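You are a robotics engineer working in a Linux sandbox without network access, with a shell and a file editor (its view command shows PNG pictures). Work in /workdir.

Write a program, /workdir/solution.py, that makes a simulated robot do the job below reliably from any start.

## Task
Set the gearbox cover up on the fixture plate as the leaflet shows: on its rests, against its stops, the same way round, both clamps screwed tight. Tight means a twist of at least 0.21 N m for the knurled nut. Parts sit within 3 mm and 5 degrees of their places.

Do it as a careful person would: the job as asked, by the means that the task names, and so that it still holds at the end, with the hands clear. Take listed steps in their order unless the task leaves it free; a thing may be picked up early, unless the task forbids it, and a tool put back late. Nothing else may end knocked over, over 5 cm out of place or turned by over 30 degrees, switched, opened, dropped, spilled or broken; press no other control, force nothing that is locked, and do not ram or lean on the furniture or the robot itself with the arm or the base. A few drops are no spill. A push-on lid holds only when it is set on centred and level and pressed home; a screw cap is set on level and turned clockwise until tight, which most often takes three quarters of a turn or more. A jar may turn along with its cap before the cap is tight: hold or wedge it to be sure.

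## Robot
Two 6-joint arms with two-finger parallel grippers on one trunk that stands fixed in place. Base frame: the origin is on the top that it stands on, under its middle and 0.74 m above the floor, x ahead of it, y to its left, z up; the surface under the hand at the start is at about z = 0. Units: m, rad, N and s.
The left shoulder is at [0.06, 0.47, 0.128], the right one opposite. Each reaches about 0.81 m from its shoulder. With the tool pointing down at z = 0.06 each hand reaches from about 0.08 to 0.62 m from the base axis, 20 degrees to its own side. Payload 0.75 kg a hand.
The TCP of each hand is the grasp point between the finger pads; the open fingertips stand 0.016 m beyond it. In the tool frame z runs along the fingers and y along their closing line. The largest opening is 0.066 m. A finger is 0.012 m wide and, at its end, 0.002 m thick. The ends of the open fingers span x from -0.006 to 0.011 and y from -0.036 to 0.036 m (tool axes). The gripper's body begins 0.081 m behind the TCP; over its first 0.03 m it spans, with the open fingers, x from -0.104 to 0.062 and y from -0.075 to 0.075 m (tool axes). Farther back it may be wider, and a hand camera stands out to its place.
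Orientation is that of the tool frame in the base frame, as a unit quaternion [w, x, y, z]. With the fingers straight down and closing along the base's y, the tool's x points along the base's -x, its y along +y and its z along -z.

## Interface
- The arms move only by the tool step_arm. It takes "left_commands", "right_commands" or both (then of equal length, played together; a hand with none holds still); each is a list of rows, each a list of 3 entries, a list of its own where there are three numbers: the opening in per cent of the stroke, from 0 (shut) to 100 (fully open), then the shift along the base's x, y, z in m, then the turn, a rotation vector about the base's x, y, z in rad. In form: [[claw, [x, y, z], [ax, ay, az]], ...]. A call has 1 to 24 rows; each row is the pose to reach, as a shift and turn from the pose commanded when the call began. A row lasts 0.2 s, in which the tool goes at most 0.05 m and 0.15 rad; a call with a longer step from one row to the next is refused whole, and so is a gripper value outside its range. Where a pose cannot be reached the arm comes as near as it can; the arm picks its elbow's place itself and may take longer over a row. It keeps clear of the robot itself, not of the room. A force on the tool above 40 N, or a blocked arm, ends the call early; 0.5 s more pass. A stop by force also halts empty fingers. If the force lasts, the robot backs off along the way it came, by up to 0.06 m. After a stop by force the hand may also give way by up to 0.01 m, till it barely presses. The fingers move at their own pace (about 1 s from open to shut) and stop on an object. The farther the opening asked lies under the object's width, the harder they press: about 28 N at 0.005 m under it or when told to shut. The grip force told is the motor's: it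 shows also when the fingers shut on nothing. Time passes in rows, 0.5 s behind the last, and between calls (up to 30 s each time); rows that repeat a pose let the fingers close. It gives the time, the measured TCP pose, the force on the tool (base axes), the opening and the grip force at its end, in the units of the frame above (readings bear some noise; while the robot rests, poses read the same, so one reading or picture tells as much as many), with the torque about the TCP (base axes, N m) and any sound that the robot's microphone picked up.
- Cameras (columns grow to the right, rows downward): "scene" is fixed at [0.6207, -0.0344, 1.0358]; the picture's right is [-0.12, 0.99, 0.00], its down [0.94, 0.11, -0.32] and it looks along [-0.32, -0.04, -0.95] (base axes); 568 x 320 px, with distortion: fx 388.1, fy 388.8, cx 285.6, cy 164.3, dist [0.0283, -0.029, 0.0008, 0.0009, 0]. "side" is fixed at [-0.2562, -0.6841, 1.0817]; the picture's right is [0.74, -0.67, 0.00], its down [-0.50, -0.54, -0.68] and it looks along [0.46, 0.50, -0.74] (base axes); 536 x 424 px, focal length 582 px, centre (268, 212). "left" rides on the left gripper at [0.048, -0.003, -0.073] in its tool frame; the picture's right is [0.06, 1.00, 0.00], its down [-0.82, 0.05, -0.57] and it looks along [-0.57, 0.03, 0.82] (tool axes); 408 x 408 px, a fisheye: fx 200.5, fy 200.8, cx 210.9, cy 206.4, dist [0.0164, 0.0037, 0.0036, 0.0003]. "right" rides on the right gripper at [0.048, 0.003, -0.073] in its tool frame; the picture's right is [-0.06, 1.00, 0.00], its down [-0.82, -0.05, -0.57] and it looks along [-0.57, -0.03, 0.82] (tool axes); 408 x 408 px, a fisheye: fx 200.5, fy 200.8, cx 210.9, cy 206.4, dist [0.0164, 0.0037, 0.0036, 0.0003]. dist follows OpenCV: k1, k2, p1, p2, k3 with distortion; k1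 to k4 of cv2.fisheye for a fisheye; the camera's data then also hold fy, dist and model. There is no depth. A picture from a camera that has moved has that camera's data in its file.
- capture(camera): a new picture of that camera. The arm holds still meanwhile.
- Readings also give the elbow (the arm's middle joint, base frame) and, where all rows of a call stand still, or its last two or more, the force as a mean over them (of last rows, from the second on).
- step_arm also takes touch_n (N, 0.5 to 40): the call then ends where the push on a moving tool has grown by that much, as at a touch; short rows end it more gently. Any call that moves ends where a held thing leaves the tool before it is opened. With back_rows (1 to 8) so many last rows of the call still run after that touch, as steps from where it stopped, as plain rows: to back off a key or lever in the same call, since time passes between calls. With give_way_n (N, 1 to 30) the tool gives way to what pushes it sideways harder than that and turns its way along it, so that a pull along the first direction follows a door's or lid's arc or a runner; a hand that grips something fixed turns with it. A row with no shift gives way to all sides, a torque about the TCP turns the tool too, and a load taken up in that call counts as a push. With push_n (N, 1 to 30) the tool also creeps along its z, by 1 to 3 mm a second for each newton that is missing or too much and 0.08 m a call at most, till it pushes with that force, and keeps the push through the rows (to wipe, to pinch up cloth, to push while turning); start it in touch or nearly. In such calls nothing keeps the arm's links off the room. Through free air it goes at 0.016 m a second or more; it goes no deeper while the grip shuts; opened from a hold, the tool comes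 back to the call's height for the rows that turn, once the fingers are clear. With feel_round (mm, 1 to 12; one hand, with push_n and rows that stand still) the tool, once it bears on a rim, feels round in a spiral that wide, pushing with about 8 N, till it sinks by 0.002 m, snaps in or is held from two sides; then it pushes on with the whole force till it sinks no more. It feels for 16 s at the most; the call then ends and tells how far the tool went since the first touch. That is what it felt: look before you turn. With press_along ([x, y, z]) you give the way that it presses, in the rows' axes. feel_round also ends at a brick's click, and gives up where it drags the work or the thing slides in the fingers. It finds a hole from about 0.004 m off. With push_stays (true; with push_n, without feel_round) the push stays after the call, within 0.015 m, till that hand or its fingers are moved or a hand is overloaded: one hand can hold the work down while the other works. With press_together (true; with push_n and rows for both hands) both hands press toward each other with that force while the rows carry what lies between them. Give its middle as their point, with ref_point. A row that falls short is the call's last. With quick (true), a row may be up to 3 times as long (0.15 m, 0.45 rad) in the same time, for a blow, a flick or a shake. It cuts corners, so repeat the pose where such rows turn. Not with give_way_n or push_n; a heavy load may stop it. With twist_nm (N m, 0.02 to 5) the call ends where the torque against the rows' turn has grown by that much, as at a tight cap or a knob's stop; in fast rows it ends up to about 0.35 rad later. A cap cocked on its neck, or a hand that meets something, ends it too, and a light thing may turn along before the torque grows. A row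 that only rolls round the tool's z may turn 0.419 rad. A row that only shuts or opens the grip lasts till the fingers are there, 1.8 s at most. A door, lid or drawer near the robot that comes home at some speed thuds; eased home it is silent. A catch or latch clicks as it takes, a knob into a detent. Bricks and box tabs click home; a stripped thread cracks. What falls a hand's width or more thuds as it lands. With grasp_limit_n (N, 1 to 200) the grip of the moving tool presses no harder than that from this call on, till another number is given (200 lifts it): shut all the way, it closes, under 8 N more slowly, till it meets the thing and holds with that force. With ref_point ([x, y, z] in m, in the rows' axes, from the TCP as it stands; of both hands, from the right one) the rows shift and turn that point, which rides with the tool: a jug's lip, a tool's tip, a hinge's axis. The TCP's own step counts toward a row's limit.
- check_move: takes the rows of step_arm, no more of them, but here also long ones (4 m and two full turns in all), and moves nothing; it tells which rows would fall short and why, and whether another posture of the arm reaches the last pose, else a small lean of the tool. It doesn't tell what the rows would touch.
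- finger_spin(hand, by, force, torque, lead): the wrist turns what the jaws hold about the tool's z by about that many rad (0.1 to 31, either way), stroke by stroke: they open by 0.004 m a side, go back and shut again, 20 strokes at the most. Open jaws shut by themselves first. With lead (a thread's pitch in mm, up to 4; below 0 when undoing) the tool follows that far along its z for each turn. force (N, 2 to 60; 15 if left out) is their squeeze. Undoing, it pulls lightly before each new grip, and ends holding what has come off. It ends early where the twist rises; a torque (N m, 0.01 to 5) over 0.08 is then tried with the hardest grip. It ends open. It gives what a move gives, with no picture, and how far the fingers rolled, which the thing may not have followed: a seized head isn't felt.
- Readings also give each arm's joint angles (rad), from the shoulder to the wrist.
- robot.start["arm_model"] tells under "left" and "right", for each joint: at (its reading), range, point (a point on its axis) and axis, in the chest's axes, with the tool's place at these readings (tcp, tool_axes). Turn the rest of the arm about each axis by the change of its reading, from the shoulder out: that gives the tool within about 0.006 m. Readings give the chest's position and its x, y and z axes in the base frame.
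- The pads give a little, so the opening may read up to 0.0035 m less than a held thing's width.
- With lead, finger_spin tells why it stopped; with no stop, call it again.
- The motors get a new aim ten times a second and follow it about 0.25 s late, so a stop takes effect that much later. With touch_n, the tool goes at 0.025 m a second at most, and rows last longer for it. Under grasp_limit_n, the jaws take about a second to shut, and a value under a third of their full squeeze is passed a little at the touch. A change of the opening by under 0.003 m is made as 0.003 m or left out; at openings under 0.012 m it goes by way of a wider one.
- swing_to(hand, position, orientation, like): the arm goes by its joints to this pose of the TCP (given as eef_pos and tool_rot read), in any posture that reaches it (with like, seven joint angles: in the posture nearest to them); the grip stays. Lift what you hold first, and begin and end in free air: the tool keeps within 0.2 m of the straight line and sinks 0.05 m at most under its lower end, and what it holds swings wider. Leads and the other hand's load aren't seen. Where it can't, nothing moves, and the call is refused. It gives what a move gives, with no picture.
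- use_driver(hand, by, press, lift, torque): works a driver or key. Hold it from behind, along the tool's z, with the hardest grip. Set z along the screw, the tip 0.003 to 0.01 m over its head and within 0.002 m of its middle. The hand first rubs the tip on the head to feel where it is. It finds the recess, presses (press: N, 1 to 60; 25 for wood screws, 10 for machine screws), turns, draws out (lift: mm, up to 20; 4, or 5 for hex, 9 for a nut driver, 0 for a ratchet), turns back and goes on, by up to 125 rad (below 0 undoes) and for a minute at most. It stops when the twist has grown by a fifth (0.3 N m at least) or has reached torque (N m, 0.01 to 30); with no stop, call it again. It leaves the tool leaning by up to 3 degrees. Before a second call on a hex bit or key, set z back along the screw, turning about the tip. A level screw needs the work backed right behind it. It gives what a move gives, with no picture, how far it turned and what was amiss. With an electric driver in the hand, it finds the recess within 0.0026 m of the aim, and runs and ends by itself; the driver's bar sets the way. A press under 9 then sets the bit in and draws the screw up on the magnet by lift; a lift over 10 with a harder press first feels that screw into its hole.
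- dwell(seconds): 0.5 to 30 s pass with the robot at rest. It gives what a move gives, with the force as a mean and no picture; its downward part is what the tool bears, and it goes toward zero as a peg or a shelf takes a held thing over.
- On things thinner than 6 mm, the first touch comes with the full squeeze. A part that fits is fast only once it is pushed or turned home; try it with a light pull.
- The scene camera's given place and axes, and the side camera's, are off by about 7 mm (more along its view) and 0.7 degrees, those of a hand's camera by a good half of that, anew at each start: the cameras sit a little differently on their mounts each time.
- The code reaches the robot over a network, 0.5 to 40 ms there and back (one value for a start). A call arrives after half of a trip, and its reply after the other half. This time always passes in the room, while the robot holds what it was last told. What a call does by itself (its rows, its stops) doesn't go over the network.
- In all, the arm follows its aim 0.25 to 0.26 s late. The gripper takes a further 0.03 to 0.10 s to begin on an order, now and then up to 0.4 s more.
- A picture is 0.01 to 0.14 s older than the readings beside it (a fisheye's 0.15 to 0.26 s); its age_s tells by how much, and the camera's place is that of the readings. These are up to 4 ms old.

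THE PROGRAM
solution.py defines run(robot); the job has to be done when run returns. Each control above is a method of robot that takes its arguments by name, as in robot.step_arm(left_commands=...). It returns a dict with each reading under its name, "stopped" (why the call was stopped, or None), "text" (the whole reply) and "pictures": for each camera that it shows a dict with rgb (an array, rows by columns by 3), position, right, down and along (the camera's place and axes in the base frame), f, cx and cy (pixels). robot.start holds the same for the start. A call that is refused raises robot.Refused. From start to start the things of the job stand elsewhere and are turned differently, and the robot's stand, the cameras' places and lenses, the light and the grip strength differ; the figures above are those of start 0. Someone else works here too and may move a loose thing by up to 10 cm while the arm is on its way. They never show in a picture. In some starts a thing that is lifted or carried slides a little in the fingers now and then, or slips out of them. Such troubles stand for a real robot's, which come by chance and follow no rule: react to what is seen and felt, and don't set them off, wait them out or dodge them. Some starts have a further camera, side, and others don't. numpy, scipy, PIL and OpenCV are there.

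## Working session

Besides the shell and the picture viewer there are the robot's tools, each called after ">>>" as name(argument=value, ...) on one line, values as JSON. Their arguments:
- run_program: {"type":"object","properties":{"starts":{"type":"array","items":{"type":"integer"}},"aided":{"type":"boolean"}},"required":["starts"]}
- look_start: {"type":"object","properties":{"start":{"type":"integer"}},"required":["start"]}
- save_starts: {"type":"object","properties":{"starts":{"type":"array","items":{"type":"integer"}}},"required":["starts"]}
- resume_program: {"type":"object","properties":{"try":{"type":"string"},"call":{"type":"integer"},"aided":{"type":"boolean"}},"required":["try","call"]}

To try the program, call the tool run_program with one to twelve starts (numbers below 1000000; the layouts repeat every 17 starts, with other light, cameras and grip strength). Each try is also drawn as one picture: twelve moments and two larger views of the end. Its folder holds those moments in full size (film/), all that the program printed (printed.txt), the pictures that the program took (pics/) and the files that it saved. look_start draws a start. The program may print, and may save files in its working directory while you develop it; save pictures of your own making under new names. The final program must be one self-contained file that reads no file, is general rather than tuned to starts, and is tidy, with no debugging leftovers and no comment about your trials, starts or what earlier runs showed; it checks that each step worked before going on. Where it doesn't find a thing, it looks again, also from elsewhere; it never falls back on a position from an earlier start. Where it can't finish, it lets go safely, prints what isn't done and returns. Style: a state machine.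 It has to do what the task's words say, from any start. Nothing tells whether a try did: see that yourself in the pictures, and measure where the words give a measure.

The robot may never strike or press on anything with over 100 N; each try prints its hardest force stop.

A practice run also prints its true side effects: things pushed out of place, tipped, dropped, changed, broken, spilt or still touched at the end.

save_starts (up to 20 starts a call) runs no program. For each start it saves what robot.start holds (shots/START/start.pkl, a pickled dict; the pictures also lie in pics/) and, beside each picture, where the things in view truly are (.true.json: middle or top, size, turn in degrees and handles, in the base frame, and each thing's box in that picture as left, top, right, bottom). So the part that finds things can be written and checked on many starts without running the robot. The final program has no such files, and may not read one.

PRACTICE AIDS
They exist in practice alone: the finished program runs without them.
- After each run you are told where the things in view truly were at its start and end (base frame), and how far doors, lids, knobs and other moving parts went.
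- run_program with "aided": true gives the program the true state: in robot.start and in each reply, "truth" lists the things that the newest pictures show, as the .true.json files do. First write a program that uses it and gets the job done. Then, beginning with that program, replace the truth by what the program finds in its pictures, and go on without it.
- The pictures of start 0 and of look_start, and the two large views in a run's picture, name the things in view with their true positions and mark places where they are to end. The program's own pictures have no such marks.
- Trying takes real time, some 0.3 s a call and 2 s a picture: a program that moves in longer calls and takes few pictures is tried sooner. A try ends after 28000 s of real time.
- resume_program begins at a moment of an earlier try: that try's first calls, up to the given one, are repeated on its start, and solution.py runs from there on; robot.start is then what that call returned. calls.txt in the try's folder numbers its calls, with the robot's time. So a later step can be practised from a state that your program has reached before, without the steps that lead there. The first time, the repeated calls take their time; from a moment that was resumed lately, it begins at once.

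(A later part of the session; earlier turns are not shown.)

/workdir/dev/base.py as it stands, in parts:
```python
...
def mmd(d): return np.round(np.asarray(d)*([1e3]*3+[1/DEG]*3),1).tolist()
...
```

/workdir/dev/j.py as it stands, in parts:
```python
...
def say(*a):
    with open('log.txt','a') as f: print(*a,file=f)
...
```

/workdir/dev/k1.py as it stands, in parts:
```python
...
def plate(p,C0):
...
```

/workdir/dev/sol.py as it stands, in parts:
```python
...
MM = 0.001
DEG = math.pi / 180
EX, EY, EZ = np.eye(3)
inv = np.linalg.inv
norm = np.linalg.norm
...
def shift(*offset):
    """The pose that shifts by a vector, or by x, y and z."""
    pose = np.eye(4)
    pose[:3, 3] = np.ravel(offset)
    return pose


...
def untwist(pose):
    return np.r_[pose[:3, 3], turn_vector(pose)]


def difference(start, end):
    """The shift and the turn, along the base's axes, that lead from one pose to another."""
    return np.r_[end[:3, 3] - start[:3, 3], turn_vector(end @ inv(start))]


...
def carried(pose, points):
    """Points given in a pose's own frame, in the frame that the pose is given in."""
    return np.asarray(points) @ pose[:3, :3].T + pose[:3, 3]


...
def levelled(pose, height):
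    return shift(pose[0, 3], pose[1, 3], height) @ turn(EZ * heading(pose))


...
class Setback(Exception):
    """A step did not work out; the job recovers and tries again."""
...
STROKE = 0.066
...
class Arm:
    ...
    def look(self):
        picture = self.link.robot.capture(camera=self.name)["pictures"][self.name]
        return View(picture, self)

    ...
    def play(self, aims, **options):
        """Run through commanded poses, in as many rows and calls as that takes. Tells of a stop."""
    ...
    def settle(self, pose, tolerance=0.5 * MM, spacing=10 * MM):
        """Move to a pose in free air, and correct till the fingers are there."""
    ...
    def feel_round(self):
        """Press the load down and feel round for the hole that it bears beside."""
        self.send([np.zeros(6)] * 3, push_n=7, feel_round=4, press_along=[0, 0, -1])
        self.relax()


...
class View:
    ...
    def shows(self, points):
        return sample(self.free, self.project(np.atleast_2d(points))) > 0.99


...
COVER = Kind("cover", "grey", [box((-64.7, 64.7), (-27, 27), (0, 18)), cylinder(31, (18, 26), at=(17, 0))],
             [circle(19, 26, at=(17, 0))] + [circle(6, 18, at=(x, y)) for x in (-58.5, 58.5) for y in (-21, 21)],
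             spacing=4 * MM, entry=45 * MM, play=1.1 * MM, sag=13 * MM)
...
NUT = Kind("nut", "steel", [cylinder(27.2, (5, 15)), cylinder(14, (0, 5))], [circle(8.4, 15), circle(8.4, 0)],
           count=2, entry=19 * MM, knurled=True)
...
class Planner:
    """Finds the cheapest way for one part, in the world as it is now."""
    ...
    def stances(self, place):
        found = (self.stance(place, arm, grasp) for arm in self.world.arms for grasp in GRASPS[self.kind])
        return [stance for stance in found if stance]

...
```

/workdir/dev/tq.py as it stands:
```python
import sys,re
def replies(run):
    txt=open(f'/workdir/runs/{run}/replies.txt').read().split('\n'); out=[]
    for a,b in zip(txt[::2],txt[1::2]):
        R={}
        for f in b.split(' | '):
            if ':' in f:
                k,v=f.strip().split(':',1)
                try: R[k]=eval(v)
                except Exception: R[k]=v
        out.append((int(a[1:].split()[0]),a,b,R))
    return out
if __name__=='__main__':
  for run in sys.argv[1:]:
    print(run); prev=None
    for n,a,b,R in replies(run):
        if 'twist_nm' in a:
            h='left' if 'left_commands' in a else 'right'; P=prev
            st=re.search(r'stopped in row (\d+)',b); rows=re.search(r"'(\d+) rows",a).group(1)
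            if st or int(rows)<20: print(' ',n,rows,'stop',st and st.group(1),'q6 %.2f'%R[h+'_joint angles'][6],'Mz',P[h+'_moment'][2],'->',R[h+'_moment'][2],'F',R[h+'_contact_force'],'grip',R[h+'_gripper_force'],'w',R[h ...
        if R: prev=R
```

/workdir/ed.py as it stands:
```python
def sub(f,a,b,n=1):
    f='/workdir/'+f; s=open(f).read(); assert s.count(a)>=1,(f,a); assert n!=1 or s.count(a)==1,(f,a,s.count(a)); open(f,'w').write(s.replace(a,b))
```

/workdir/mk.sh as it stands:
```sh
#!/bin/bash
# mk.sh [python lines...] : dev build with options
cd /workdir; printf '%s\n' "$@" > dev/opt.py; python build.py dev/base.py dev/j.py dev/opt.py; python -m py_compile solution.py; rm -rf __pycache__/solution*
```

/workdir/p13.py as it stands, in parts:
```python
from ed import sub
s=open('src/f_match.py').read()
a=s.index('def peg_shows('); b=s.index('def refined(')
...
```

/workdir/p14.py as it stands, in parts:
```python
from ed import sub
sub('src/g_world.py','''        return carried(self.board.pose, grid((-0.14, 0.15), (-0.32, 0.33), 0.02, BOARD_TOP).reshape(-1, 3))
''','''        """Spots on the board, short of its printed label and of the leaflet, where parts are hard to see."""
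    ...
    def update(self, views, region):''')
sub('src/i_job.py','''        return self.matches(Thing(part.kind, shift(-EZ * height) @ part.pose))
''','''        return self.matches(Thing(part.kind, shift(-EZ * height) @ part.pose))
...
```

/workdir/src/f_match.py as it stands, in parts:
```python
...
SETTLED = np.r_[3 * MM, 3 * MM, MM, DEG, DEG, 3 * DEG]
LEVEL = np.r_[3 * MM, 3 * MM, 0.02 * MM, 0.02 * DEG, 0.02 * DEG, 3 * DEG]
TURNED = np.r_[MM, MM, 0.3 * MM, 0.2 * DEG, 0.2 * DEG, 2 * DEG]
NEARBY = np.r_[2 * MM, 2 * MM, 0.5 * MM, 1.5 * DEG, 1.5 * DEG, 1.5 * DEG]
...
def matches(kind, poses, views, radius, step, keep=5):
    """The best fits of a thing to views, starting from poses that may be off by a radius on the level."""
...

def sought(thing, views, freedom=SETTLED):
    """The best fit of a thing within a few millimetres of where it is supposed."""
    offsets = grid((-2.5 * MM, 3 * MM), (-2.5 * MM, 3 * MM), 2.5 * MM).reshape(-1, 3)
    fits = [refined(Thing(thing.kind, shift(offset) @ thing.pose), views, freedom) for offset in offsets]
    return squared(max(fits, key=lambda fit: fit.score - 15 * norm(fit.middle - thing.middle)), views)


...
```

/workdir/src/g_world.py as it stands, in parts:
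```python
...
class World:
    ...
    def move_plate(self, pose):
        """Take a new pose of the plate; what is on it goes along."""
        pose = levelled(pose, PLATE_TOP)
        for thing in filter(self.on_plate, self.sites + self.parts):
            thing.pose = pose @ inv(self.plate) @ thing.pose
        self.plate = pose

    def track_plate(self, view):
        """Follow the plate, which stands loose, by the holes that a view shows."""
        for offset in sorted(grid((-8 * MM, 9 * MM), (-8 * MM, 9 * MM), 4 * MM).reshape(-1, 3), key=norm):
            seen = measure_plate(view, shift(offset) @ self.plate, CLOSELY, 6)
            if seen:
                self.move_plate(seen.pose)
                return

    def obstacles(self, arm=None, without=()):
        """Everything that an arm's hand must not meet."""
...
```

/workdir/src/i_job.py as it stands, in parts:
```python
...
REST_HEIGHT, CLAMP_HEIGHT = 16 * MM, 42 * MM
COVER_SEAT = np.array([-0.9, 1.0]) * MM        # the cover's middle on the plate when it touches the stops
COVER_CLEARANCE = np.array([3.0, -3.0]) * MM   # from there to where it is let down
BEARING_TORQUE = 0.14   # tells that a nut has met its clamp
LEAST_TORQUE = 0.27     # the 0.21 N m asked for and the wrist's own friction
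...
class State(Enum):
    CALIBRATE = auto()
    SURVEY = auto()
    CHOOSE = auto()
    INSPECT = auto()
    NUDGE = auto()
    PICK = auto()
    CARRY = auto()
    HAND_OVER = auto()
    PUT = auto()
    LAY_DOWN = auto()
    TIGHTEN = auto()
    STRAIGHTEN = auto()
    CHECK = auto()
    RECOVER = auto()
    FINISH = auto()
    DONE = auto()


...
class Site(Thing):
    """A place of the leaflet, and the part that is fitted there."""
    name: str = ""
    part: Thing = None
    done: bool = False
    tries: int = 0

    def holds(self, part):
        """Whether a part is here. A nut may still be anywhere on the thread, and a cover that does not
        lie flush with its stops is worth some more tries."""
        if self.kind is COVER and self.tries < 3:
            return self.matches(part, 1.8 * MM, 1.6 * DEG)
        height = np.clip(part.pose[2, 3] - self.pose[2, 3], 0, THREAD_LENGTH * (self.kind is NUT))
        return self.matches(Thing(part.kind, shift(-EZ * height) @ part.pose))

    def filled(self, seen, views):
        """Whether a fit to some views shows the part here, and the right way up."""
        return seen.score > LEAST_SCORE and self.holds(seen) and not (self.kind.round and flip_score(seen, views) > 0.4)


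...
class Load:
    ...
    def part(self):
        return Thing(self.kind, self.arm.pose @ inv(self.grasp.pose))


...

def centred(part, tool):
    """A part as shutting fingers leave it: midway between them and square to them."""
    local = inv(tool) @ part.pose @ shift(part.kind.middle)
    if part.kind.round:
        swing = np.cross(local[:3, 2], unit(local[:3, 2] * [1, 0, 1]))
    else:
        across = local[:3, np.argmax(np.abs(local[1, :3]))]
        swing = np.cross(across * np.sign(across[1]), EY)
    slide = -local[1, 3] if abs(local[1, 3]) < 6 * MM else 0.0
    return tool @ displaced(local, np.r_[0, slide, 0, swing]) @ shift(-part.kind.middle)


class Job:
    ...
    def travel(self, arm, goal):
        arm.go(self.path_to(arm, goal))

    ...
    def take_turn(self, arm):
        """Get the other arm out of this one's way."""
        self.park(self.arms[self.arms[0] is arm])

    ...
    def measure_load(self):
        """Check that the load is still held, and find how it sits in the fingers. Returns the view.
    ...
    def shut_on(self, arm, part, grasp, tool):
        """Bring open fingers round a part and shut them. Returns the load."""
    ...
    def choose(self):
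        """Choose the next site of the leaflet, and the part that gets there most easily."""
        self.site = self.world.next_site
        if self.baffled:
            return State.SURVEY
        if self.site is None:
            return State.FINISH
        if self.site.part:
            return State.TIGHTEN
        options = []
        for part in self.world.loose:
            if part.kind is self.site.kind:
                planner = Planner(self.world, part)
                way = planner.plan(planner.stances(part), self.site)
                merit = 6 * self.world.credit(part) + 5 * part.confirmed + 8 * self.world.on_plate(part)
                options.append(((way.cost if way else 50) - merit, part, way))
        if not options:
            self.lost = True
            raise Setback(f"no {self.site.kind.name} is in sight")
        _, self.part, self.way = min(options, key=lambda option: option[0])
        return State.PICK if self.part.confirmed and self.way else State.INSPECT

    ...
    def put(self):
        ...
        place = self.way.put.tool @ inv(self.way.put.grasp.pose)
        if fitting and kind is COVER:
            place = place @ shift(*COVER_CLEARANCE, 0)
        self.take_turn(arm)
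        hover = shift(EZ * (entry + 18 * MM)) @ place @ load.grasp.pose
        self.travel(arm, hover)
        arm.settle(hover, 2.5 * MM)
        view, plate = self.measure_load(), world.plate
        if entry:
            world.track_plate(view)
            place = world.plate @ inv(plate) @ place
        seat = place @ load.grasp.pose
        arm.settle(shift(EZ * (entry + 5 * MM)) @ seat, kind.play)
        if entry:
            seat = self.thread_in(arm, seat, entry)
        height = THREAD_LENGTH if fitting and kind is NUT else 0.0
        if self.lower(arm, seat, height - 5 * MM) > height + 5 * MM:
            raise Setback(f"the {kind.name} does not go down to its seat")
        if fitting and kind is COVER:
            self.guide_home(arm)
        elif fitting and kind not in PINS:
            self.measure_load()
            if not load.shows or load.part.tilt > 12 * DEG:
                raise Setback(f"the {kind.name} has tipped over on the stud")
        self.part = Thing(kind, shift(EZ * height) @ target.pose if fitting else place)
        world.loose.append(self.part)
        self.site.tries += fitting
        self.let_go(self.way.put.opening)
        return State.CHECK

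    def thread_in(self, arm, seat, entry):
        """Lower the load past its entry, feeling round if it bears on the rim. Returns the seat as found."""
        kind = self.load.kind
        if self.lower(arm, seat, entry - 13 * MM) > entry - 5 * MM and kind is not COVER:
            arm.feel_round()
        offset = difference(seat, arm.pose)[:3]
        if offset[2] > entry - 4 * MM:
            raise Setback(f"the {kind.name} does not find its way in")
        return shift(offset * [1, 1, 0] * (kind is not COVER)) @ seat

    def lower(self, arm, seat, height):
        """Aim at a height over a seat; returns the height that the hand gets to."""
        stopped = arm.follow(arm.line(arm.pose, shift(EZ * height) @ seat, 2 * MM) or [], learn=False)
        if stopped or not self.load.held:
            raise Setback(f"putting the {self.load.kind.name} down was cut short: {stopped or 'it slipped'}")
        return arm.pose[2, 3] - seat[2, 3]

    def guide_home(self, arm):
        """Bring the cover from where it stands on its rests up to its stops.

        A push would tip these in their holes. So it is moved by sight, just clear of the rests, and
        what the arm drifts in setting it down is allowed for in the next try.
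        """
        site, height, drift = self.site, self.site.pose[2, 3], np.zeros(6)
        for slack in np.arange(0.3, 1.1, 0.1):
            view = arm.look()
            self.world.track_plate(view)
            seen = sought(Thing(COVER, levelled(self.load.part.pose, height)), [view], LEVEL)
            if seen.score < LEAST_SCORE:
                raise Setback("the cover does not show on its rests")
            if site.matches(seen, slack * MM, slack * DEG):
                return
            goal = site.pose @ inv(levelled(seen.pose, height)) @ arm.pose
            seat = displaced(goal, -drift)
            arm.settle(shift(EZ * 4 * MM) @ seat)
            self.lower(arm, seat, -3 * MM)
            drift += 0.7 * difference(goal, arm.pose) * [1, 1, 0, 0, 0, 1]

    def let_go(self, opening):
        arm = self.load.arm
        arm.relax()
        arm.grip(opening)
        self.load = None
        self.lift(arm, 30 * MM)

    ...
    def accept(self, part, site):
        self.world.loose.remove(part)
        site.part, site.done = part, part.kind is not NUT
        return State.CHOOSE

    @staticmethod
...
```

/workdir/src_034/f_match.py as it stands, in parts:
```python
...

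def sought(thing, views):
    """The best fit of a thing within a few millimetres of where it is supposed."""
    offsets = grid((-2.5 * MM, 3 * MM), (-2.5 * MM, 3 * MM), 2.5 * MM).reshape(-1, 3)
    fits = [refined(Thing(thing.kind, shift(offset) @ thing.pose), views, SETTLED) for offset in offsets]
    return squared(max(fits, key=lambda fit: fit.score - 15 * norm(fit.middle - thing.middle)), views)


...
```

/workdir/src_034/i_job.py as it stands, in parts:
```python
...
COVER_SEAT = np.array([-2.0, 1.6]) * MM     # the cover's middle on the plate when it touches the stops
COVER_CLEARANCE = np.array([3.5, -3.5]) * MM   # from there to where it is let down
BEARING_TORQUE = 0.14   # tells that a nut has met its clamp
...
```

```bash
cd /workdir && sed -n 1,175p src/h_plan.py
```

```text
# ----------------------------------------------------------------------------------------------
# Planning: which hand takes a part how, and by which way the part gets to its site
# ----------------------------------------------------------------------------------------------

STEEPEST_TILT = 48 * DEG   # of a hand that works near the table
HANDOVER_COST, STAGING_COST, LAYING_COST = 2.5, 2.0, 12.0
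TILT_COST = 12   # per square radian, of a hand that fits a part: pressing bends a tilted wrist
MEETING_PLACES = [np.array([0.3, 0.0, height]) for height in (0.13, 0.17, 0.21, 0.25)]
PINCH = np.array([1.5, 0, 11]) * MM   # about where the pads press, in the tool frame
TIP = np.array([2, 0, 16.5]) * MM   # of the shut fingers
SHARES = np.linspace(0, 1, 7)[:, None]   # of a short way, at which it is checked
BACK_OFF = shift(0, 0, -70 * MM)   # from a meeting of the hands, in the tool frame


@dataclass(eq=False)
class Grasp:
    pose: np.ndarray   # of the tool, in the part's frame
    width: float
    cost: float = 0.0

    @property
    def slant(self):
        return angle_between(self.pose[:3, 2], -EZ)


def pinches(point, width, depth, pitches, yaws=(0,), roll=0, off_centre=1.5, cost=0.0):
    """Grasps on a point of a part, which the fingertips pass by a depth (millimetres and degrees)."""
    contact = np.array([off_centre * MM, 0, FINGER[0, 0] - depth * MM])
    return [Grasp(shift(np.array(point) * MM) @ lowered(yaw * DEG, pitch * DEG, roll * DEG) @ shift(-contact),
                  width * MM, cost) for yaw in yaws for pitch in pitches]


FROM_ABOVE = (0, 8, -8, 16, -16, 30, -30)
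FROM_THE_SIDE = (60, -60, 90, -90, 120, -120, 180)
BY_THE_PEG = (pinches((0, 0, -9), 6, 4.5, (105, -105, 120, -120))
              + pinches((0, 0, -6.5), 6, 4, (180, 160, -160, 145, -145)))
GRASPS = {
    REST: pinches((0, 0, 10), 16, 6, FROM_ABOVE) + BY_THE_PEG + pinches((0, 0, 8), 16, 4.5, FROM_THE_SIDE),
    STOP: (pinches((0, 0, 19), 19, 8, FROM_ABOVE) + BY_THE_PEG + pinches((0, 0, 16), 19, 5, FROM_THE_SIDE)
           + pinches((0, 0, 6), 19, 5, (105, -105, 120, -120), cost=0.7)),
    COVER: pinches((2, 0, 11), 55, 7, FROM_ABOVE, (0, 180)),
    CLAMP: (pinches((0, -3, 38), 18, 7, (0, 15, -15, 30, -30), (90, 270))
            + pinches((0, -13, 38), 18, 7, (0, 15, -15), (90, 270), cost=1.5)
            + pinches((0, 21, 38), 18, 5, (-90, -110), (90,)) + pinches((0, 21, 38), 18, 5, (90, 110), (270,))
            + pinches((0, 20, 38), 8, 6, (0,), (70, 90, 110, 250, 270, 290), roll=90)
            + pinches((0, -25, 8), 18, 5, (180, 160, -160), (90, 270))),
    NUT: (pinches((0, 0, 10), 28, 5, FROM_ABOVE + (45, -45), off_centre=0)
          + pinches((0, 0, 10), 28, 4.5, (90, -90, 105, -105)) + pinches((0, 0, 10), 28, 3, (180, 150, -150))
          + pinches((0, 0, 2), 14, 2, (180, 165, -165), cost=2.0)),
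}
HEEL_GRASPS = pinches((0, -23, 38), 18, 7, (0,), (90, 270))   # on a clamp that is under its nut


@dataclass
class Stance:
    """A hand at a part."""
    arm: Arm
    grasp: Grasp
    tool: np.ndarray
    opening: float   # of the fingers before they shut, or after they let go
    cost: float


@dataclass
class Way:
    """One trip of a part. Where the two stances belong to different arms, it is handed over.
    With no target, it is only laid down where it is easier to get at."""
    take: Stance
    put: Stance
    target: Thing
    cost: float


def spins(kind, step):
    """The turns about its z that leave a part as it is."""
    return [turn(EZ * angle * DEG) for angle in range(0, 360, step if kind.round else 360)]


@cache
def pairings(kind, give, take):
    """Poses of a taking hand, in the frame of a giving one, in which the hands keep clear of each other."""
    def fingers(grasp):
        return np.vstack([finger_points(grasp.width + room * MM) for room in (0, 7, 14)])

    tips, whole = cKDTree(fingers(give)), cKDTree(np.vstack([fingers(give), BODY_POINTS]))
    poses = [inv(give.pose) @ spin @ take.pose for spin in spins(kind, 90)]
    return [pose for pose in poses if angle_between(pose[:3, 2], EZ) > 70 * DEG
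            and tips.query(carried(pose, fingers(take)))[0].min() > 3.5 * MM
            and whole.query(carried(pose, BODY_POINTS))[0].min() > 20 * MM]


class Planner:
    """Finds the cheapest way for one part, in the world as it is now."""

    def __init__(self, world, part):
        self.world, self.part, self.kind = world, part, part.kind
        self.solids = world.obstacles(without=[part])
        self.stance = cache(self.best_stance)

    def best_stance(self, place, arm, grasp):
        """The easiest way for an arm to have a grasp on the part at a place, if there is one."""
        pose = along_axis(place.pose[:3, 2], place.pose[:3, 3]) if self.kind.round else place.pose
        options = []
        for spin in spins(self.kind, 15):
            tool = pose @ spin @ grasp.pose
            tilt, twisted = angle_between(tool[:3, 2], -EZ), abs(tool[2, 1])
            if tilt < STEEPEST_TILT and (twisted < 0.1 or not self.kind.round):
                effort = grasp.cost + arm.strain(tool) + 0.5 * arm.strain(shift(EZ * 40 * MM) @ tool)
                options.append((effort + 1.5 * tilt ** 2 + 0.02 * arm.inverse(tool)[5] ** 2, tool))
        best = None
        for effort, tool in sorted(options, key=lambda option: option[0]):
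            if effort > (best.cost if best else 4.0):
                break
            for room, penalty in ((14 * MM, 0.0), (8 * MM, 0.8)):
                opening = min(STROKE, grasp.width + room)
                tips = np.vstack([finger_points(opening), finger_points(grasp.width)])
                clear = min(hand_gap(self.solids, shift(EZ * height * MM) @ tool, tips) for height in (4, 14, 28))
                cost = effort + penalty + (max(0.0, 6.5 * MM - clear) / (2 * MM)) ** 2
                if (clear > 1.5 * MM and (best is None or cost < best.cost)
                        and hand_gap(self.solids, tool, tips) > -1.5 * MM):
                    best = Stance(arm, grasp, tool, opening, cost)
        return best

    def stances(self, place):
        found = (self.stance(place, arm, grasp) for arm in self.world.arms for grasp in GRASPS[self.kind])
        return [stance for stance in found if stance]

    def best_way(self, takes, target, final, handing=True):
        """The cheapest trip to a target that begins with one of some stances, if there is one."""
        ways = []
        for take in takes:
            puts = [self.stance(target, take.arm, take.grasp)]
            if handing and take.grasp.slant > 70 * DEG:
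                puts += [put for put in self.stances(target)
                         if put.arm is not take.arm and pairings(self.kind, take.grasp, put.grasp)]
            for put in puts:
                if put and not (final and self.kind is NUT and put.grasp.slant > 6 * DEG):
                    ways.append(Way(take, put, target, take.cost + put.cost + HANDOVER_COST * (put.arm is not take.arm)
                                    + TILT_COST * put.grasp.slant ** 2 * self.world.on_plate(target)))
        return min(ways, key=lambda way: way.cost, default=None)

    def stages(self):
        """Free places where the part can be put down right side up, those that suit both arms first."""
        world, kind = self.world, self.kind
        if kind in PINS:
            attitude, outline = np.eye(4), kind.skin[kind.skin[:, 2] >= 0]
            poses = [world.plate @ shift(hole(name)) for name in SPARE_HOLES]
        else:
            attitude = resting_pose(kind, turn(TOE_DOWN * (kind is CLAMP)), np.zeros(3), 0.0)
            outline, overhang = carried(attitude, kind.skin) * [1, 1, 0], (15 if kind is COVER else 1) * MM
            yaws = [0] if kind.round else np.arange(0, 360, 30) * DEG
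            poses = [shift(spot) @ turn(EZ * yaw) for spot in world.board_spots() for yaw in yaws]
            poses = [pose for pose in poses if world.board.solids[0].distance(carried(pose, outline)).max() < overhang]
        poses.sort(key=lambda pose: max(norm(pose[:2, 3] - arm.shoulder[:2]) for arm in world.arms))
        free = (pose for pose in poses if gap(self.solids, carried(pose, outline + EZ * 9 * MM)) > 8 * MM)
        return [Thing(kind, pose @ attitude) for pose in itertools.islice(free, 10 if kind.round else 150)]

    def plan(self, takes, site, direct=True):
        """The first trip of the part toward its site: right there, or to a stage for a new grasp."""
        best = self.best_way(takes, site, True) if direct else None
        if best is None or best.cost > STAGING_COST + best.take.cost:
            for stage in self.stages():
                first = self.best_way(takes, stage, False)
                onward = first and self.best_way(self.stances(stage), site, True, handing=False)
                if onward:
                    first.cost += onward.cost + STAGING_COST
                    best = first if best is None or first.cost < best.cost else best
                    if first.cost < first.take.cost + STAGING_COST + 0.7:
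                        break
        ways = [Way(take, None, None, take.cost + LAYING_COST) for take in takes]
        return best or min(ways, key=lambda way: way.cost, default=None)

    def roomy_spot(self, arm, grasp, tips, site):
        """A tool pose that rests a hand's load on a near and roomy spot of the board, if possible so that
        there is a way from there to its site."""
```

```bash
cd /workdir && python - <<'E'
from ed import sub
import re
s=open('src/i_job.py').read()
a=s.index('    def guide_home(self, arm):'); b=s.index('    def let_go(self, opening):')
s=s[:a]+'''    def slide_home(self):
        """Slide the cover on its rests till it just touches its stops. A push would tip these in their holes."""
        load = self.load
        goal = levelled(self.site.pose, 0.3 * MM) @ inv(levelled(load.part.pose, 0.0)) @ load.arm.pose
        for _ in range(5):
            load.arm.settle(goal, 0.35 * MM, MM)
            if stop_misfit(load.part, self.site) < 0.35 * MM:
                break

'''+s[b:]
open('src/i_job.py','w').write(s)
sub('src/i_job.py','            self.guide_home(arm)\n','            self.slide_home()\n')
sub('src/i_job.py','''COVER_SEAT = np.array([-0.9, 1.0]) * MM ''','''COVER_SEAT = np.array([-0.8, 1.0]) * MM ''')
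sub('src/i_job.py','''BEARING_TORQUE = 0.14 ''','''COVER_CONTACTS = np.array([[-65, 12.5, 0], [-50, 27, 0], [50, 27, 0]]) * MM   # with the end stop and the side stops
BEARING_TORQUE = 0.14 ''')
sub('src/i_job.py','''    TIGHTEN = auto()
''','''    ALIGN = auto()
    TIGHTEN = auto()
''')
sub('src/i_job.py','''        """Whether a part is here. A nut may still be anywhere on the thread, and a cover that does not
        lie flush with its stops is worth some more tries."""
        if self.kind is COVER and self.tries < 3:
            return self.matches(part, 1.8 * MM, 1.6 * DEG)
''','''        """Whether a part is here. A nut may still be anywhere on the thread."""
''')
sub('src/i_job.py','''    done: bool = False
    tries: int = 0
''','''    done: bool = False
''')
sub('src/i_job.py','''        self.site.tries += fitting
''','')
sub('src/i_job.py','''def centred(part, tool):''','''def stop_misfit(cover, site):
    """The most that the cover falls short of one of its stops, or goes beyond it."""
    end, *sides = carried(inv(site.pose) @ cover.pose, COVER_CONTACTS) - COVER_CONTACTS
    return max(abs(end[0]), *(abs(side[1]) for side in sides))


def centred(part, tool):''')
sub('src/i_job.py','''            return State.TIGHTEN
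        options = []''','''            return State.ALIGN if self.site.kind is COVER else State.TIGHTEN
        options = []''')
sub('src/i_job.py','''        site.part, site.done = part, part.kind is not NUT
        return State.CHOOSE
''','''        site.part, site.done = part, part.kind not in (COVER, NUT)
        return State.CHOOSE

    def align(self):
        """Measure the cover against the plate. Where it is not flush with its stops, take it again and slide it."""
        world, site, cover = self.world, self.site, self.site.part
        world.loose.append(cover)
        site.part = None
        takes = Planner(world, cover).stances(cover)
        if not takes:
            raise Setback("no hand gets at the cover")
        take = min(takes, key=lambda take: take.cost + 10 * norm(difference(take.arm.pose, take.tool)[:3]))
        arm = take.arm
        self.take_turn(arm)
        arm.opening = STROKE
        for height in (30, 50, 70):
            self.travel(arm, shift(EZ * height * MM) @ take.tool)
            view = arm.look()
            if world.track_plate(view):
                break
        seen = sought(cover, [view])
        if not site.filled(seen, [view]):
            raise Setback("the cover does not lie on its rests")
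        cover.pose = seen.pose
        if stop_misfit(cover, site) < (0.4 + 0.08 * self.visits[State.ALIGN]) * MM:
            self.accept(cover, site)
            site.done = True
            return State.CHOOSE
        arm.settle(shift(EZ * 22 * MM) @ cover.pose @ take.grasp.pose, 1.2 * MM)
        self.load = self.shut_on(arm, cover, take.grasp, cover.pose @ take.grasp.pose)
        world.loose.remove(cover)
        self.slide_home()
        site.part = self.load.part
        self.let_go(take.opening)
        return State.ALIGN
''')
sub('src/g_world.py','''        """Follow the plate, which stands loose, by the holes that a view shows."""''','''        """Follow the plate, which stands loose, by the holes that a view shows. Tells whether there were enough."""''')
sub('src/g_world.py','''                self.move_plate(seen.pose)
                return
''','''                self.move_plate(seen.pose)
                return True
        return False
''')
sub('src/f_match.py','''LEVEL = np.r_[3 * MM, 3 * MM, 0.02 * MM, 0.02 * DEG, 0.02 * DEG, 3 * DEG]
''','')
sub('src/f_match.py','''def sought(thing, views, freedom=SETTLED):
''','''def sought(thing, views):
''')
sub('src/f_match.py','''views, freedom) for offset in offsets]''','''views, SETTLED) for offset in offsets]''')
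E
cat > /tmp/force.py <<'E'
_sm=stop_misfit
def stop_misfit(c,s):
    r=_sm(c,s); say('      misfit %.2f'%(r*1e3),mmd(untwist(inv(s.pose)@c.pose)))
    if sys._getframe(1).f_code.co_name=='align' and sys._getframe(1).f_locals['self'].visits[State.ALIGN]<=FORCE: return 1.0
    return r
E
./mk.sh "UNTIL=lambda j:j.world.sites[6].done or j.setbacks>=3" "RESUME='034_start59/cp_0401_PUT.pkl'" "FORCE=3" "$(cat /tmp/force.py)"
```

```text
(no output)
```

>>> resume_program(try="034_start59", call=401, aided=true)

```text
start 59: the program ran to its end; ended at 952 s after 121 calls; force stops 0; side effects: none; picture: runs/037_start59/film.png
truly, at the start (base frame, m): fixture plate middle [0.342, -0.04, 0.054], turned -90.0 degrees; rest button middle [0.37, 0.185, 0.025], turned -76.0 degrees; rest button middle [0.343, 0.233, 0.025], turned -68.0 degrees; rest button middle [0.459, 0.299, 0.025], turned -159.0 degrees; stop post middle [0.479, 0.077, 0.033], turned -36.0 degrees; stop post middle [0.398, 0.28, 0.033], turned 103.0 degrees; stop post middle [0.333, 0.17, 0.033], turned 23.0 degrees; cast gearbox cover middle [0.472, 0.19, 0.025], turned 93.0 degrees; heel clamp middle [0.43, -0.23, 0.041], turned -90.0 degrees; heel clamp middle [0.43, -0.31, 0.041], turned -90.0 degrees; knurled nut middle [0.351, -0.264, 0.02], turned 149.0 degrees; knurled nut middle [0.406, -0.4, 0.012], turned -65.0 degrees; measuring fixture kit board middle [0.372, -0.04, 0.012], turned -90.0 degrees; clamp holder middle [0.432, -0.27, 0.036], turned -90.0 degrees; red banana plug middle [0.252, 0.345, 0.006], turned -90.0 degrees; red banana plug middle [0.252, 0.385, 0.006], turned -90.0 degrees
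truly, at the end (base frame, m): fixture plate middle [0.342, -0.04, 0.054], turned -90.0 degrees; rest button middle [0.355, -0.04, 0.037], turned -60.0 degrees; rest button middle [0.329, -0.09, 0.037], turned -20.0 degrees; rest button middle [0.33, 0.01, 0.037], turned -129.0 degrees; stop post middle [0.38, -0.09, 0.045], turned 33.0 degrees; stop post middle [0.38, 0.01, 0.045], turned 101.0 degrees; stop post middle [0.354, 0.036, 0.045], turned 14.0 degrees; cast gearbox cover middle [0.343, -0.039, 0.063], turned -90.0 degrees; heel clamp middle [0.43, -0.23, 0.041], turned -90.0 degrees; heel clamp middle [0.43, -0.31, 0.041], turned -90.0 degrees; knurled nut middle [0.351, -0.264, 0.02], turned 149.0 degrees; knurled nut middle [0.406, -0.401, 0.012], turned -66.0 degrees; measuring fixture kit board middle [0.372, -0.04, 0.012], turned -90.0 degrees; black banana plug middle [0.252, -0.425, 0.006], turned -90.0 degrees; black banana plug middle [0.252, -0.465, 0.006], turned -90.0 degrees; green banana plug middle [0.252, -0.51, 0.006], turned -90.0 degrees
PUT: the cover does not go down to its seat
```

```bash
cd /workdir; grep -v -E "grip|sought" runs/037_start59/log.txt | cut -c1-150
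```

```text
    #403+2 settle [1.1, -1.7, 2.5, -0.6, -0.2, 0.2]
    #406 in hand [5.4, 0.2, 16.7] change [1.6, 0.0, 5.8, 0.0, -0.1, 0.0] err[-0.6, 0.4, 0.6] t1/0
    #406+4 settle [-0.5, 0.7, 0.1, -0.3, -0.1, -0.2]
    #410+1 lower aim 32 at [1.8, -1.1, 34.8, -0.0, -0.2, 0.1] F [7.9, -14.0, -1.3]
    #411+1 lower aim -5 at [2.7, -3.3, 9.5, -1.4, -0.9, -0.1] F [-0.3, -0.4, 11.1]
#401 PUT SETBACK 2s cpu t=822 
#412 RECOVER 0s cpu t=825 
#415 CARRY 0s cpu t=825 cover <- cover(473,190,20 t0 s0.78) L16>L16 site 1.2
    #416+1 settle [-1.5, 0.4, -0.2, 0.1, -0.1, 0.1]
    #418 in hand [4.2, 0.2, 16.8] change [-1.2, 0.0, 0.1, 0.0, -9.7, 0.0] err[-0.6, 0.5, 0.4] t10/7
    #418+5 settle [-0.5, 0.4, -0.8, 0.3, -0.1, -0.1]
    #423+1 lower aim 32 at [0.3, 0.2, 30.8, 0.1, 0.2, 0.2] F [13.5, -24.1, 0.1]
    #424+1 lower aim -5 at [1.7, -1.4, 2.3, -0.6, -0.4, -0.0] F [11.1, -20.6, 1.9]
    #425+7 settle [-0.2, 0.5, 0.4, 0.3, 0.1, 0.1]
      misfit 0.65 [0.6, 0.2, 2.1, 0.5, -0.9, -0.1]
    #432+6 settle [-0.1, 0.0, 0.1, 0.0, -0.0, -0.1]
      misfit 0.19 [0.0, 0.1, 2.4, 0.4, -0.7, 0.1]
#415 PUT 2s cpu t=863 
    #443 plate [0.2, 0.5, -0.2]
    COVER on plate [-0.5, 0.6, 15.6, 0.1, 0.1, 0.1] TRUE [0.0, 1.0] z63 yaw 0 tilt 0 stops 000
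#441 CHECK 0s cpu t=864 
#443 CHOOSE 0s cpu t=864 cover <- cover(344,-39,58 t0 s0.86) L16>L16 site 1.2
    #447 plate [0.0, 0.2, 0.1]
    COVER on plate [-0.2, 0.6, 15.5, 0.1, 0.2, 0.1] TRUE [0.0, 1.0] z63 yaw 0 tilt 0 stops 000
      misfit 0.61 [0.6, -0.4, -0.5, 0.1, 0.2, 0.1]
    #447+2 settle [0.7, 0.3, -0.5, 0.0, 0.1, 0.0]
    #449+1 settle [0.2, 0.0, -1.1, 0.0, 0.0, 0.3]
    #451+7 settle [0.4, -0.2, 0.9, 0.0, -0.0, 0.0]
      misfit 0.38 [-0.2, -0.4, -1.1, -0.2, 0.2, -0.0]
    #458+3 settle [0.3, -0.1, 0.5, -0.2, -0.1, 0.0]
      misfit 0.32 [-0.2, -0.3, -0.7, -0.3, 0.4, -0.0]
#443 ALIGN 1s cpu t=888 
    #466 plate [-0.0, -0.3, 0.0]
    COVER on plate [-2.0, 0.8, 15.6, -0.2, 0.2, -0.1] TRUE [-2.0, 1.0] z63 yaw 0 tilt 0 stops 501
      misfit 1.14 [-1.2, -0.2, -0.4, -0.2, 0.2, -0.1]
    #466+2 settle [-0.4, -0.4, -0.8, 0.1, 0.1, 0.0]
    #468+3 settle [-0.8, 0.5, -0.5, 0.0, 0.3, 0.2]
    #472+3 settle [-0.1, 0.0, 0.5, 0.0, -0.1, -0.3]
      misfit 0.32 [0.0, 0.1, -0.6, 0.1, 0.2, 0.3]
#464 ALIGN 1s cpu t=904 
    #482 plate [0.1, 0.2, -0.1]
    COVER on plate [-0.4, 1.4, 15.5, 0.1, 0.1, 0.3] TRUE [-1.0, 2.0] z63 yaw 0 tilt 0 stops 013
      misfit 0.64 [0.4, 0.4, -0.5, 0.1, 0.1, 0.3]
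    #482+3 settle [0.7, -0.4, 0.5, -0.0, -0.1, 0.2]
    #485+4 settle [-0.0, 0.0, 1.3, -0.1, -0.2, -0.1]
    #490+3 settle [0.2, -0.2, 0.3, 0.1, -0.2, 0.1]
      misfit 0.41 [-0.2, -0.3, -0.5, -0.3, 0.1, -0.1]
    #493+4 settle [-0.3, 0.1, 0.3, -0.0, -0.1, 0.3]
      misfit 0.47 [0.1, 0.2, -0.5, -0.1, 0.2, -0.3]
    #497+1 settle [-0.3, 0.1, 0.3, -0.0, -0.1, 0.1]
      misfit 0.32 [0.1, 0.2, -0.5, -0.2, 0.2, -0.1]
#478 ALIGN 1s cpu t=929 
    #503 plate [-0.5, -0.2, -0.1]
    COVER on plate [-0.6, 1.5, 15.5, -0.2, 0.2, -0.3] TRUE [-1.0, 2.0] z63 yaw 0 tilt 0 stops 032
      misfit 0.78 [0.2, 0.5, -0.5, -0.2, 0.2, -0.3]
    #503+4 settle [0.1, -0.1, 2.1, -0.1, 0.1, -0.2]
    #507+5 settle [-0.2, -0.0, 0.1, 0.1, -0.1, 0.2]
    #513+3 settle [-0.1, -0.2, 0.2, -0.0, 0.1, -0.3]
      misfit 0.40 [-0.2, 0.1, -0.4, -0.1, 0.2, 0.3]
    #516+1 settle [-0.1, -0.0, 0.3, -0.0, -0.1, -0.3]
      misfit 0.32 [-0.0, 0.1, -0.5, -0.3, 0.2, 0.3]
#501 ALIGN 1s cpu t=950 
    #522 plate [0.5, 0.2, 0.1]
    COVER on plate [-1.0, 0.5, 15.5, -0.3, 0.1, 0.3] TRUE [-1.0, 1.0] z63 yaw 0 tilt 0 stops 201
      misfit 0.72 [-0.2, -0.5, -0.5, -0.3, 0.1, 0.3]
#520 ALIGN 1s cpu t=952 
```

```bash
cd /workdir/dev && cat rr.py && python rr.py 037_start59 436 482 left | cut -c1-170
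```

```text
from tq import *
import sys
run,lo,hi,h=sys.argv[1],int(sys.argv[2]),int(sys.argv[3]),sys.argv[4]
for n,a,b,R in replies(run):
    if lo<=n<=hi and R: print(n,re.sub(r"[{}']|_commands|step_arm","",a[len(str(n))+2:])[:75],'|',[round(x*1e3,1) for x in R[h+'_eef_pos']],'F',R[h+'_contact_force'],'w',R[h+'_width'],R.get('sound',''),re.search('stopped in[^;]*',b).group(0)[:70] if 'stopped in' in b else '')
436  left: 3 rows claw 0 to [-0.4, 0.8, -3.0, 0.2, 0.1, 0.0] | [341.5, -44.4, 77.9] F [4.6, -9.2, 2.7] w 0.0545  
437  left: 3 rows claw 0 to [0.5, -0.9, 3.5, -0.3, -0.2, -0.0] | [341.9, -43.9, 80.5] F [-12.6, 19.3, -6.1] w 0.0545  
438  left: 3 rows claw 0 to [-2.3, -0.4, -2.8, 0.2, 0.1, -0.2] | [341.7, -44.5, 79.3] F [4.0, -7.2, 1.3] w 0.0545  
439 swing_to hand: left, position: [0.34368282508903, -0.04683912650764288, 0.1 | [341.8, -43.9, 79.2] F [-5.7, 10.3, -7.9] w 0.0545  
440  left: 3 rows claw 100 to [0.1, 0.6, -0.1, 0.2, 0.0, 0.0] | [342.2, -44.0, 78.0] F [-1.3, 1.6, -3.9] w 0.0656  
441  left: 6 rows claw 100 to [-0.5, 0.6, 18.1, 0.8, 0.5, 0.2] | [342.1, -44.3, 113.2] F [-11.1, 18.0, -3.6] w 0.0656  
442  left: 3 rows claw 100 to [-0.0, 0.4, 13.7, -1.1, -0.7, -0.2] | [342.6, -44.3, 114.4] F [1.9, -3.7, 0.3] w 0.0656  
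444  left: 8 rows claw 100 to [0.6, 1.6, -0.3, -9.7, -0.2, -0.7] | [343.3, -43.4, 107.4] F [9.8, -17.1, 2.1] w 0.0656  
446  left: 4 rows claw 100 to [-1.1, -1.0, -3.3, 2.0, 1.0, 0.1] | [342.6, -41.8, 116.8] F [-7.5, 13.0, -3.9] w 0.0656  
448  left: 4 rows claw 100 to [-1.0, 0.3, -32.2, 0.4, 0.4, 0.2] | [342.2, -44.4, 97.2] F [2.3, -4.1, 4.8] w 0.0656  
449  left: 2 rows claw 100 to [0.1, 2.0, -2.8, 0.6, 0.3, -0.3] | [341.3, -43.5, 93.5] F [1.4, -1.6, 2.9] w 0.0656  
450  left: 5 rows claw 100 to [1.3, -1.0, -22.0, -0.3, -0.1, 0.1] | [341.8, -43.2, 72.1] F [2.5, -3.1, 3.5] w 0.0656  
451  left: 3 rows claw 0 to [0.3, -2.1, 16.3, -1.3, -0.8, -0.2] | [341.1, -42.4, 72.1] F [-7.3, 12.0, -0.4] w 0.0545  
452  left: 3 rows claw 0 to [3.6, -1.7, 5.0, -0.7, -0.4, 0.2] | [342.4, -43.5, 73.8] F [-7.0, 10.3, -6.8] w 0.0545  
453  left: 4 rows claw 0 to [-3.7, 6.8, -20.6, 2.7, 1.7, -0.1] | [341.7, -41.8, 71.6] F [3.0, -5.8, 3.1] w 0.0548  
454  left: 3 rows claw 0 to [1.9, -2.4, 26.3, -2.5, -1.6, 0.1] | [341.5, -41.4, 71.5] F [8.1, -15.5, -2.8] w 0.0545  
455  left: 3 rows claw 0 to [0.8, -0.8, -20.3, 1.7, 1.0, 0.1] | [341.8, -41.4, 71.5] F [-1.0, 0.1, 0.0] w 0.0545  
456  left: 3 rows claw 0 to [0.5, -0.1, 0.7, -0.0, -0.2, -0.0] | [342.0, -41.4, 71.4] F [-6.8, 7.0, -3.5] w 0.0545  
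457  left: 3 rows claw 0 to [-1.5, -1.2, 0.7, 0.0, -0.2, -0.1] | [342.1, -41.5, 71.5] F [-7.6, 10.8, -2.8] w 0.0545  
458  left: 3 rows claw 0 to [0.1, -0.2, 0.7, -0.0, 0.0, 0.2] | [342.1, -41.6, 71.5] F [-8.3, 13.6, -4.4] w 0.0545  
459  left: 2 rows claw 0 to [0.1, -0.2, 0.7, -0.0, -0.0, -0.0] | [342.2, -41.7, 71.5] F [-7.3, 12.9, -5.0] w 0.0545  
460  left: 2 rows claw 0 to [0.0, -0.1, 0.5, -0.0, -0.0, -0.0] | [342.2, -41.8, 71.5] F [-5.2, 7.9, -3.2] w 0.0545  
461  left: 2 rows claw 0 to [-0.0, -0.0, 0.4, 0.0, 0.0, -0.0] | [342.2, -41.7, 71.9] F [-9.4, 15.2, -4.9] w 0.0545  
462 swing_to hand: left, position: [0.34558741096124446, -0.044491971895797, 0. | [341.8, -41.4, 73.3] F [-0.5, 0.9, -3.6] w 0.0545  
463  left: 3 rows claw 100 to [-0.4, 0.3, 1.4, 0.1, 0.1, 0.1] | [342.0, -41.3, 73.6] F [2.3, -4.2, -2.3] w 0.0656  
464  left: 6 rows claw 100 to [0.4, 1.0, 45.7, -1.2, -1.1, -0.0] | [343.7, -40.9, 109.5] F [-1.8, 1.8, -5.7] w 0.0656  
465  left: 4 rows claw 100 to [-2.2, -0.5, -33.4, 1.9, 1.9, -0.3] | [342.7, -42.7, 102.9] F [-2.0, 4.0, 1.1] w 0.0656  
467  left: 2 rows claw 100 to [1.1, 1.6, -9.1, -0.1, 0.1, 0.0] | [343.5, -41.5, 94.6] F [2.0, -3.2, 4.6] w 0.0656  
468  left: 2 rows claw 100 to [-2.1, -1.9, 23.0, -2.1, -1.2, -0.2] | [342.6, -41.2, 93.8] F [10.0, -16.0, 1.3] w 0.0656  
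469  left: 5 rows claw 100 to [-0.4, 0.0, -45.0, 2.0, 1.2, 0.0] | [342.9, -43.0, 73.4] F [2.7, -2.2, 4.4] w 0.0656  
470  left: 2 rows claw 100 to [2.0, -1.2, 3.1, -0.1, -0.5, -0.1] | [342.4, -42.6, 71.8] F [-8.7, 13.8, -2.2] w 0.0656  
471  left: 2 rows claw 100 to [-0.1, 0.3, 19.7, -1.7, -1.0, 0.1] | [343.0, -42.2, 71.5] F [9.7, -14.4, -0.5] w 0.0656  
472  left: 3 rows claw 0 to [1.4, -0.1, -9.3, 0.7, 0.3, 0.1] | [342.8, -42.2, 71.5] F [-2.3, 3.2, -0.9] w 0.0545  
473  left: 3 rows claw 0 to [-1.4, -1.8, -9.3, 0.7, 0.3, 0.3] | [342.9, -42.3, 71.4] F [-5.2, 9.9, -0.8] w 0.0545  
474  left: 3 rows claw 0 to [-0.4, -0.6, 0.2, 0.0, -0.1, -0.1] | [342.4, -42.9, 71.2] F [-4.3, 8.6, 0.7] w 0.0545  
475  left: 3 rows claw 0 to [-0.1, -0.3, 0.4, -0.0, 0.0, -0.0] | [342.4, -43.4, 71.3] F [-8.5, 15.2, 0.4] w 0.0545  
476 swing_to hand: left, position: [0.34439737789070607, -0.04647595097469254,  | [342.3, -43.4, 71.5] F [-3.6, 4.2, -1.6] w 0.0545  
477  left: 3 rows claw 100 to [-0.1, 0.0, 0.2, 0.0, 0.0, 0.0] | [342.2, -43.2, 71.8] F [-4.2, 5.8, -4.0] w 0.0656  
478  left: 6 rows claw 100 to [0.4, 0.6, 44.7, -1.1, -0.9, -0.0] | [343.3, -41.9, 102.9] F [-0.8, 1.1, -5.1] w 0.0656  
479  left: 4 rows claw 100 to [-0.3, -1.6, -23.4, 1.4, 1.3, 0.1] | [343.1, -44.8, 104.5] F [-1.8, 2.6, 1.2] w 0.0656  
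481  left: 4 rows claw 100 to [-0.9, 2.5, 41.4, -1.4, -1.0, -0.0] | [342.1, -42.5, 120.9] F [-1.5, 2.1, -6.3] w 0.0656  
```

```bash
cd /workdir && python - <<'E'
from ed import sub
sub('src/i_job.py','''        """Slide the cover on its rests till it just touches its stops. A push would tip these in their holes."""
        load = self.load
        goal = levelled(self.site.pose, 0.3 * MM) @ inv(levelled(load.part.pose, 0.0)) @ load.arm.pose
        for _ in range(5):
            load.arm.settle(goal, 0.35 * MM, MM)
            if stop_misfit(load.part, self.site) < 0.35 * MM:
                break
''','''        """Slide the cover on its rests till it just touches its stops, which a push would tip in their holes.
        The fingers open under an unchanged aim, so that the arm does not drag the cover off again."""
        load, arm = self.load, self.load.arm
        goal = levelled(self.site.pose, 0.0) @ inv(levelled(load.part.pose, 0.0)) @ arm.pose
        for _ in range(5):
            arm.settle(goal, 0.35 * MM, MM)
            if stop_misfit(load.part, self.site) < 0.35 * MM:
                break
        arm.opening = STROKE
        arm.play([arm.aim] * 3)
''')
sub('src/i_job.py','''COVER_SEAT = np.array([-0.8, 1.0]) * MM        #''','''COVER_SEAT = np.array([-0.6, 0.85]) * MM       #''')
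sub('src/i_job.py','''np.array([3.0, -3.0]) * MM ''','''np.array([3.5, -3.5]) * MM ''')
sub('src/i_job.py','''        world.loose.remove(cover)
        self.slide_home()
        site.part = self.load.part
        self.let_go(take.opening)
''','''        world.loose.remove(cover)
        self.measure_load()
        self.slide_home()
        site.part = self.load.part
        self.let_go(STROKE)
''')
sub('src/i_job.py','''(0.4 + 0.08 * self.visits[State.ALIGN])''','''(0.55 + 0.06 * self.visits[State.ALIGN])''')
sub('src/i_job.py','''        kind = self.load.kind
        if self.lower(arm, seat, entry - 13 * MM) > entry - 5 * MM and kind is not COVER:
            arm.feel_round()
        offset = difference(seat, arm.pose)[:3]
        if offset[2] > entry - 4 * MM:
            raise Setback(f"the {kind.name} does not find its way in")
        return shift(offset * [1, 1, 0] * (kind is not COVER)) @ seat
''','''        if self.lower(arm, seat, entry - 13 * MM) > entry - 5 * MM:
            arm.feel_round()
        offset = difference(seat, arm.pose)[:3]
        if offset[2] > entry - 4 * MM:
            raise Setback(f"the {self.load.kind.name} does not find its way in")
        return shift(offset * [1, 1, 0]) @ seat
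''')
sub('src/i_job.py','''        if entry:
            seat = self.thread_in(arm, seat, entry)
''','''        if entry and kind is COVER:
            for height in (34 * MM, 22 * MM):   # between the studs, and just over the stops
                arm.settle(shift(EZ * height) @ seat, kind.play, 3 * MM)
        elif entry:
            seat = self.thread_in(arm, seat, entry)
''')
E
./mk.sh "UNTIL=lambda j:j.world.sites[6].done or j.setbacks>=3" "RESUME='034_start59/cp_0401_PUT.pkl'" "FORCE=5" "$(cat /tmp/force.py)"
```

```text
(no output)
```

>>> resume_program(try="034_start59", call=401, aided=true)

```text
start 59: the program ran to its end; ended at 1263 s after 204 calls; force stops 0; side effects: none; picture: runs/038_start59/film.png
truly, at the start (base frame, m): fixture plate middle [0.342, -0.04, 0.054], turned -90.0 degrees; rest button middle [0.37, 0.185, 0.025], turned -76.0 degrees; rest button middle [0.343, 0.233, 0.025], turned -68.0 degrees; rest button middle [0.459, 0.299, 0.025], turned -159.0 degrees; stop post middle [0.479, 0.077, 0.033], turned -36.0 degrees; stop post middle [0.398, 0.28, 0.033], turned 103.0 degrees; stop post middle [0.333, 0.17, 0.033], turned 23.0 degrees; cast gearbox cover middle [0.472, 0.19, 0.025], turned 93.0 degrees; heel clamp middle [0.43, -0.23, 0.041], turned -90.0 degrees; heel clamp middle [0.43, -0.31, 0.041], turned -90.0 degrees; knurled nut middle [0.351, -0.264, 0.02], turned 149.0 degrees; knurled nut middle [0.406, -0.4, 0.012], turned -65.0 degrees; measuring fixture kit board middle [0.372, -0.04, 0.012], turned -90.0 degrees; clamp holder middle [0.432, -0.27, 0.036], turned -90.0 degrees; red banana plug middle [0.252, 0.345, 0.006], turned -90.0 degrees; red banana plug middle [0.252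, 0.385, 0.006], turned -90.0 degrees
truly, at the end (base frame, m): fixture plate middle [0.342, -0.04, 0.054], turned -90.0 degrees; rest button middle [0.355, -0.04, 0.037], turned -61.0 degrees; rest button middle [0.329, -0.09, 0.037], turned -21.0 degrees; rest button middle [0.33, 0.01, 0.037], turned -129.0 degrees; stop post middle [0.38, -0.09, 0.045], turned 26.0 degrees; stop post middle [0.38, 0.01, 0.045], turned 103.0 degrees; stop post middle [0.355, 0.035, 0.045], turned 10.0 degrees; cast gearbox cover middle [0.343, -0.039, 0.063], turned -90.0 degrees; heel clamp middle [0.43, -0.23, 0.041], turned -90.0 degrees; heel clamp middle [0.43, -0.31, 0.041], turned -90.0 degrees; knurled nut middle [0.351, -0.264, 0.02], turned 149.0 degrees; knurled nut middle [0.406, -0.4, 0.012], turned -66.0 degrees; red banana plug middle [0.252, 0.345, 0.006], turned -90.0 degrees; red banana plug middle [0.252, 0.385, 0.006], turned -90.0 degrees; yellow banana plug middle [0.252, 0.43, 0.006], turned -90.0 degrees; yellow banana plug middle [0.252, 0.47, 0.006], turned -90.0 degrees
ALIGN: the cover does not lie on its rests
INSPECT: the rest is not where it seemed to be
CHOOSE: no rest is in sight
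```

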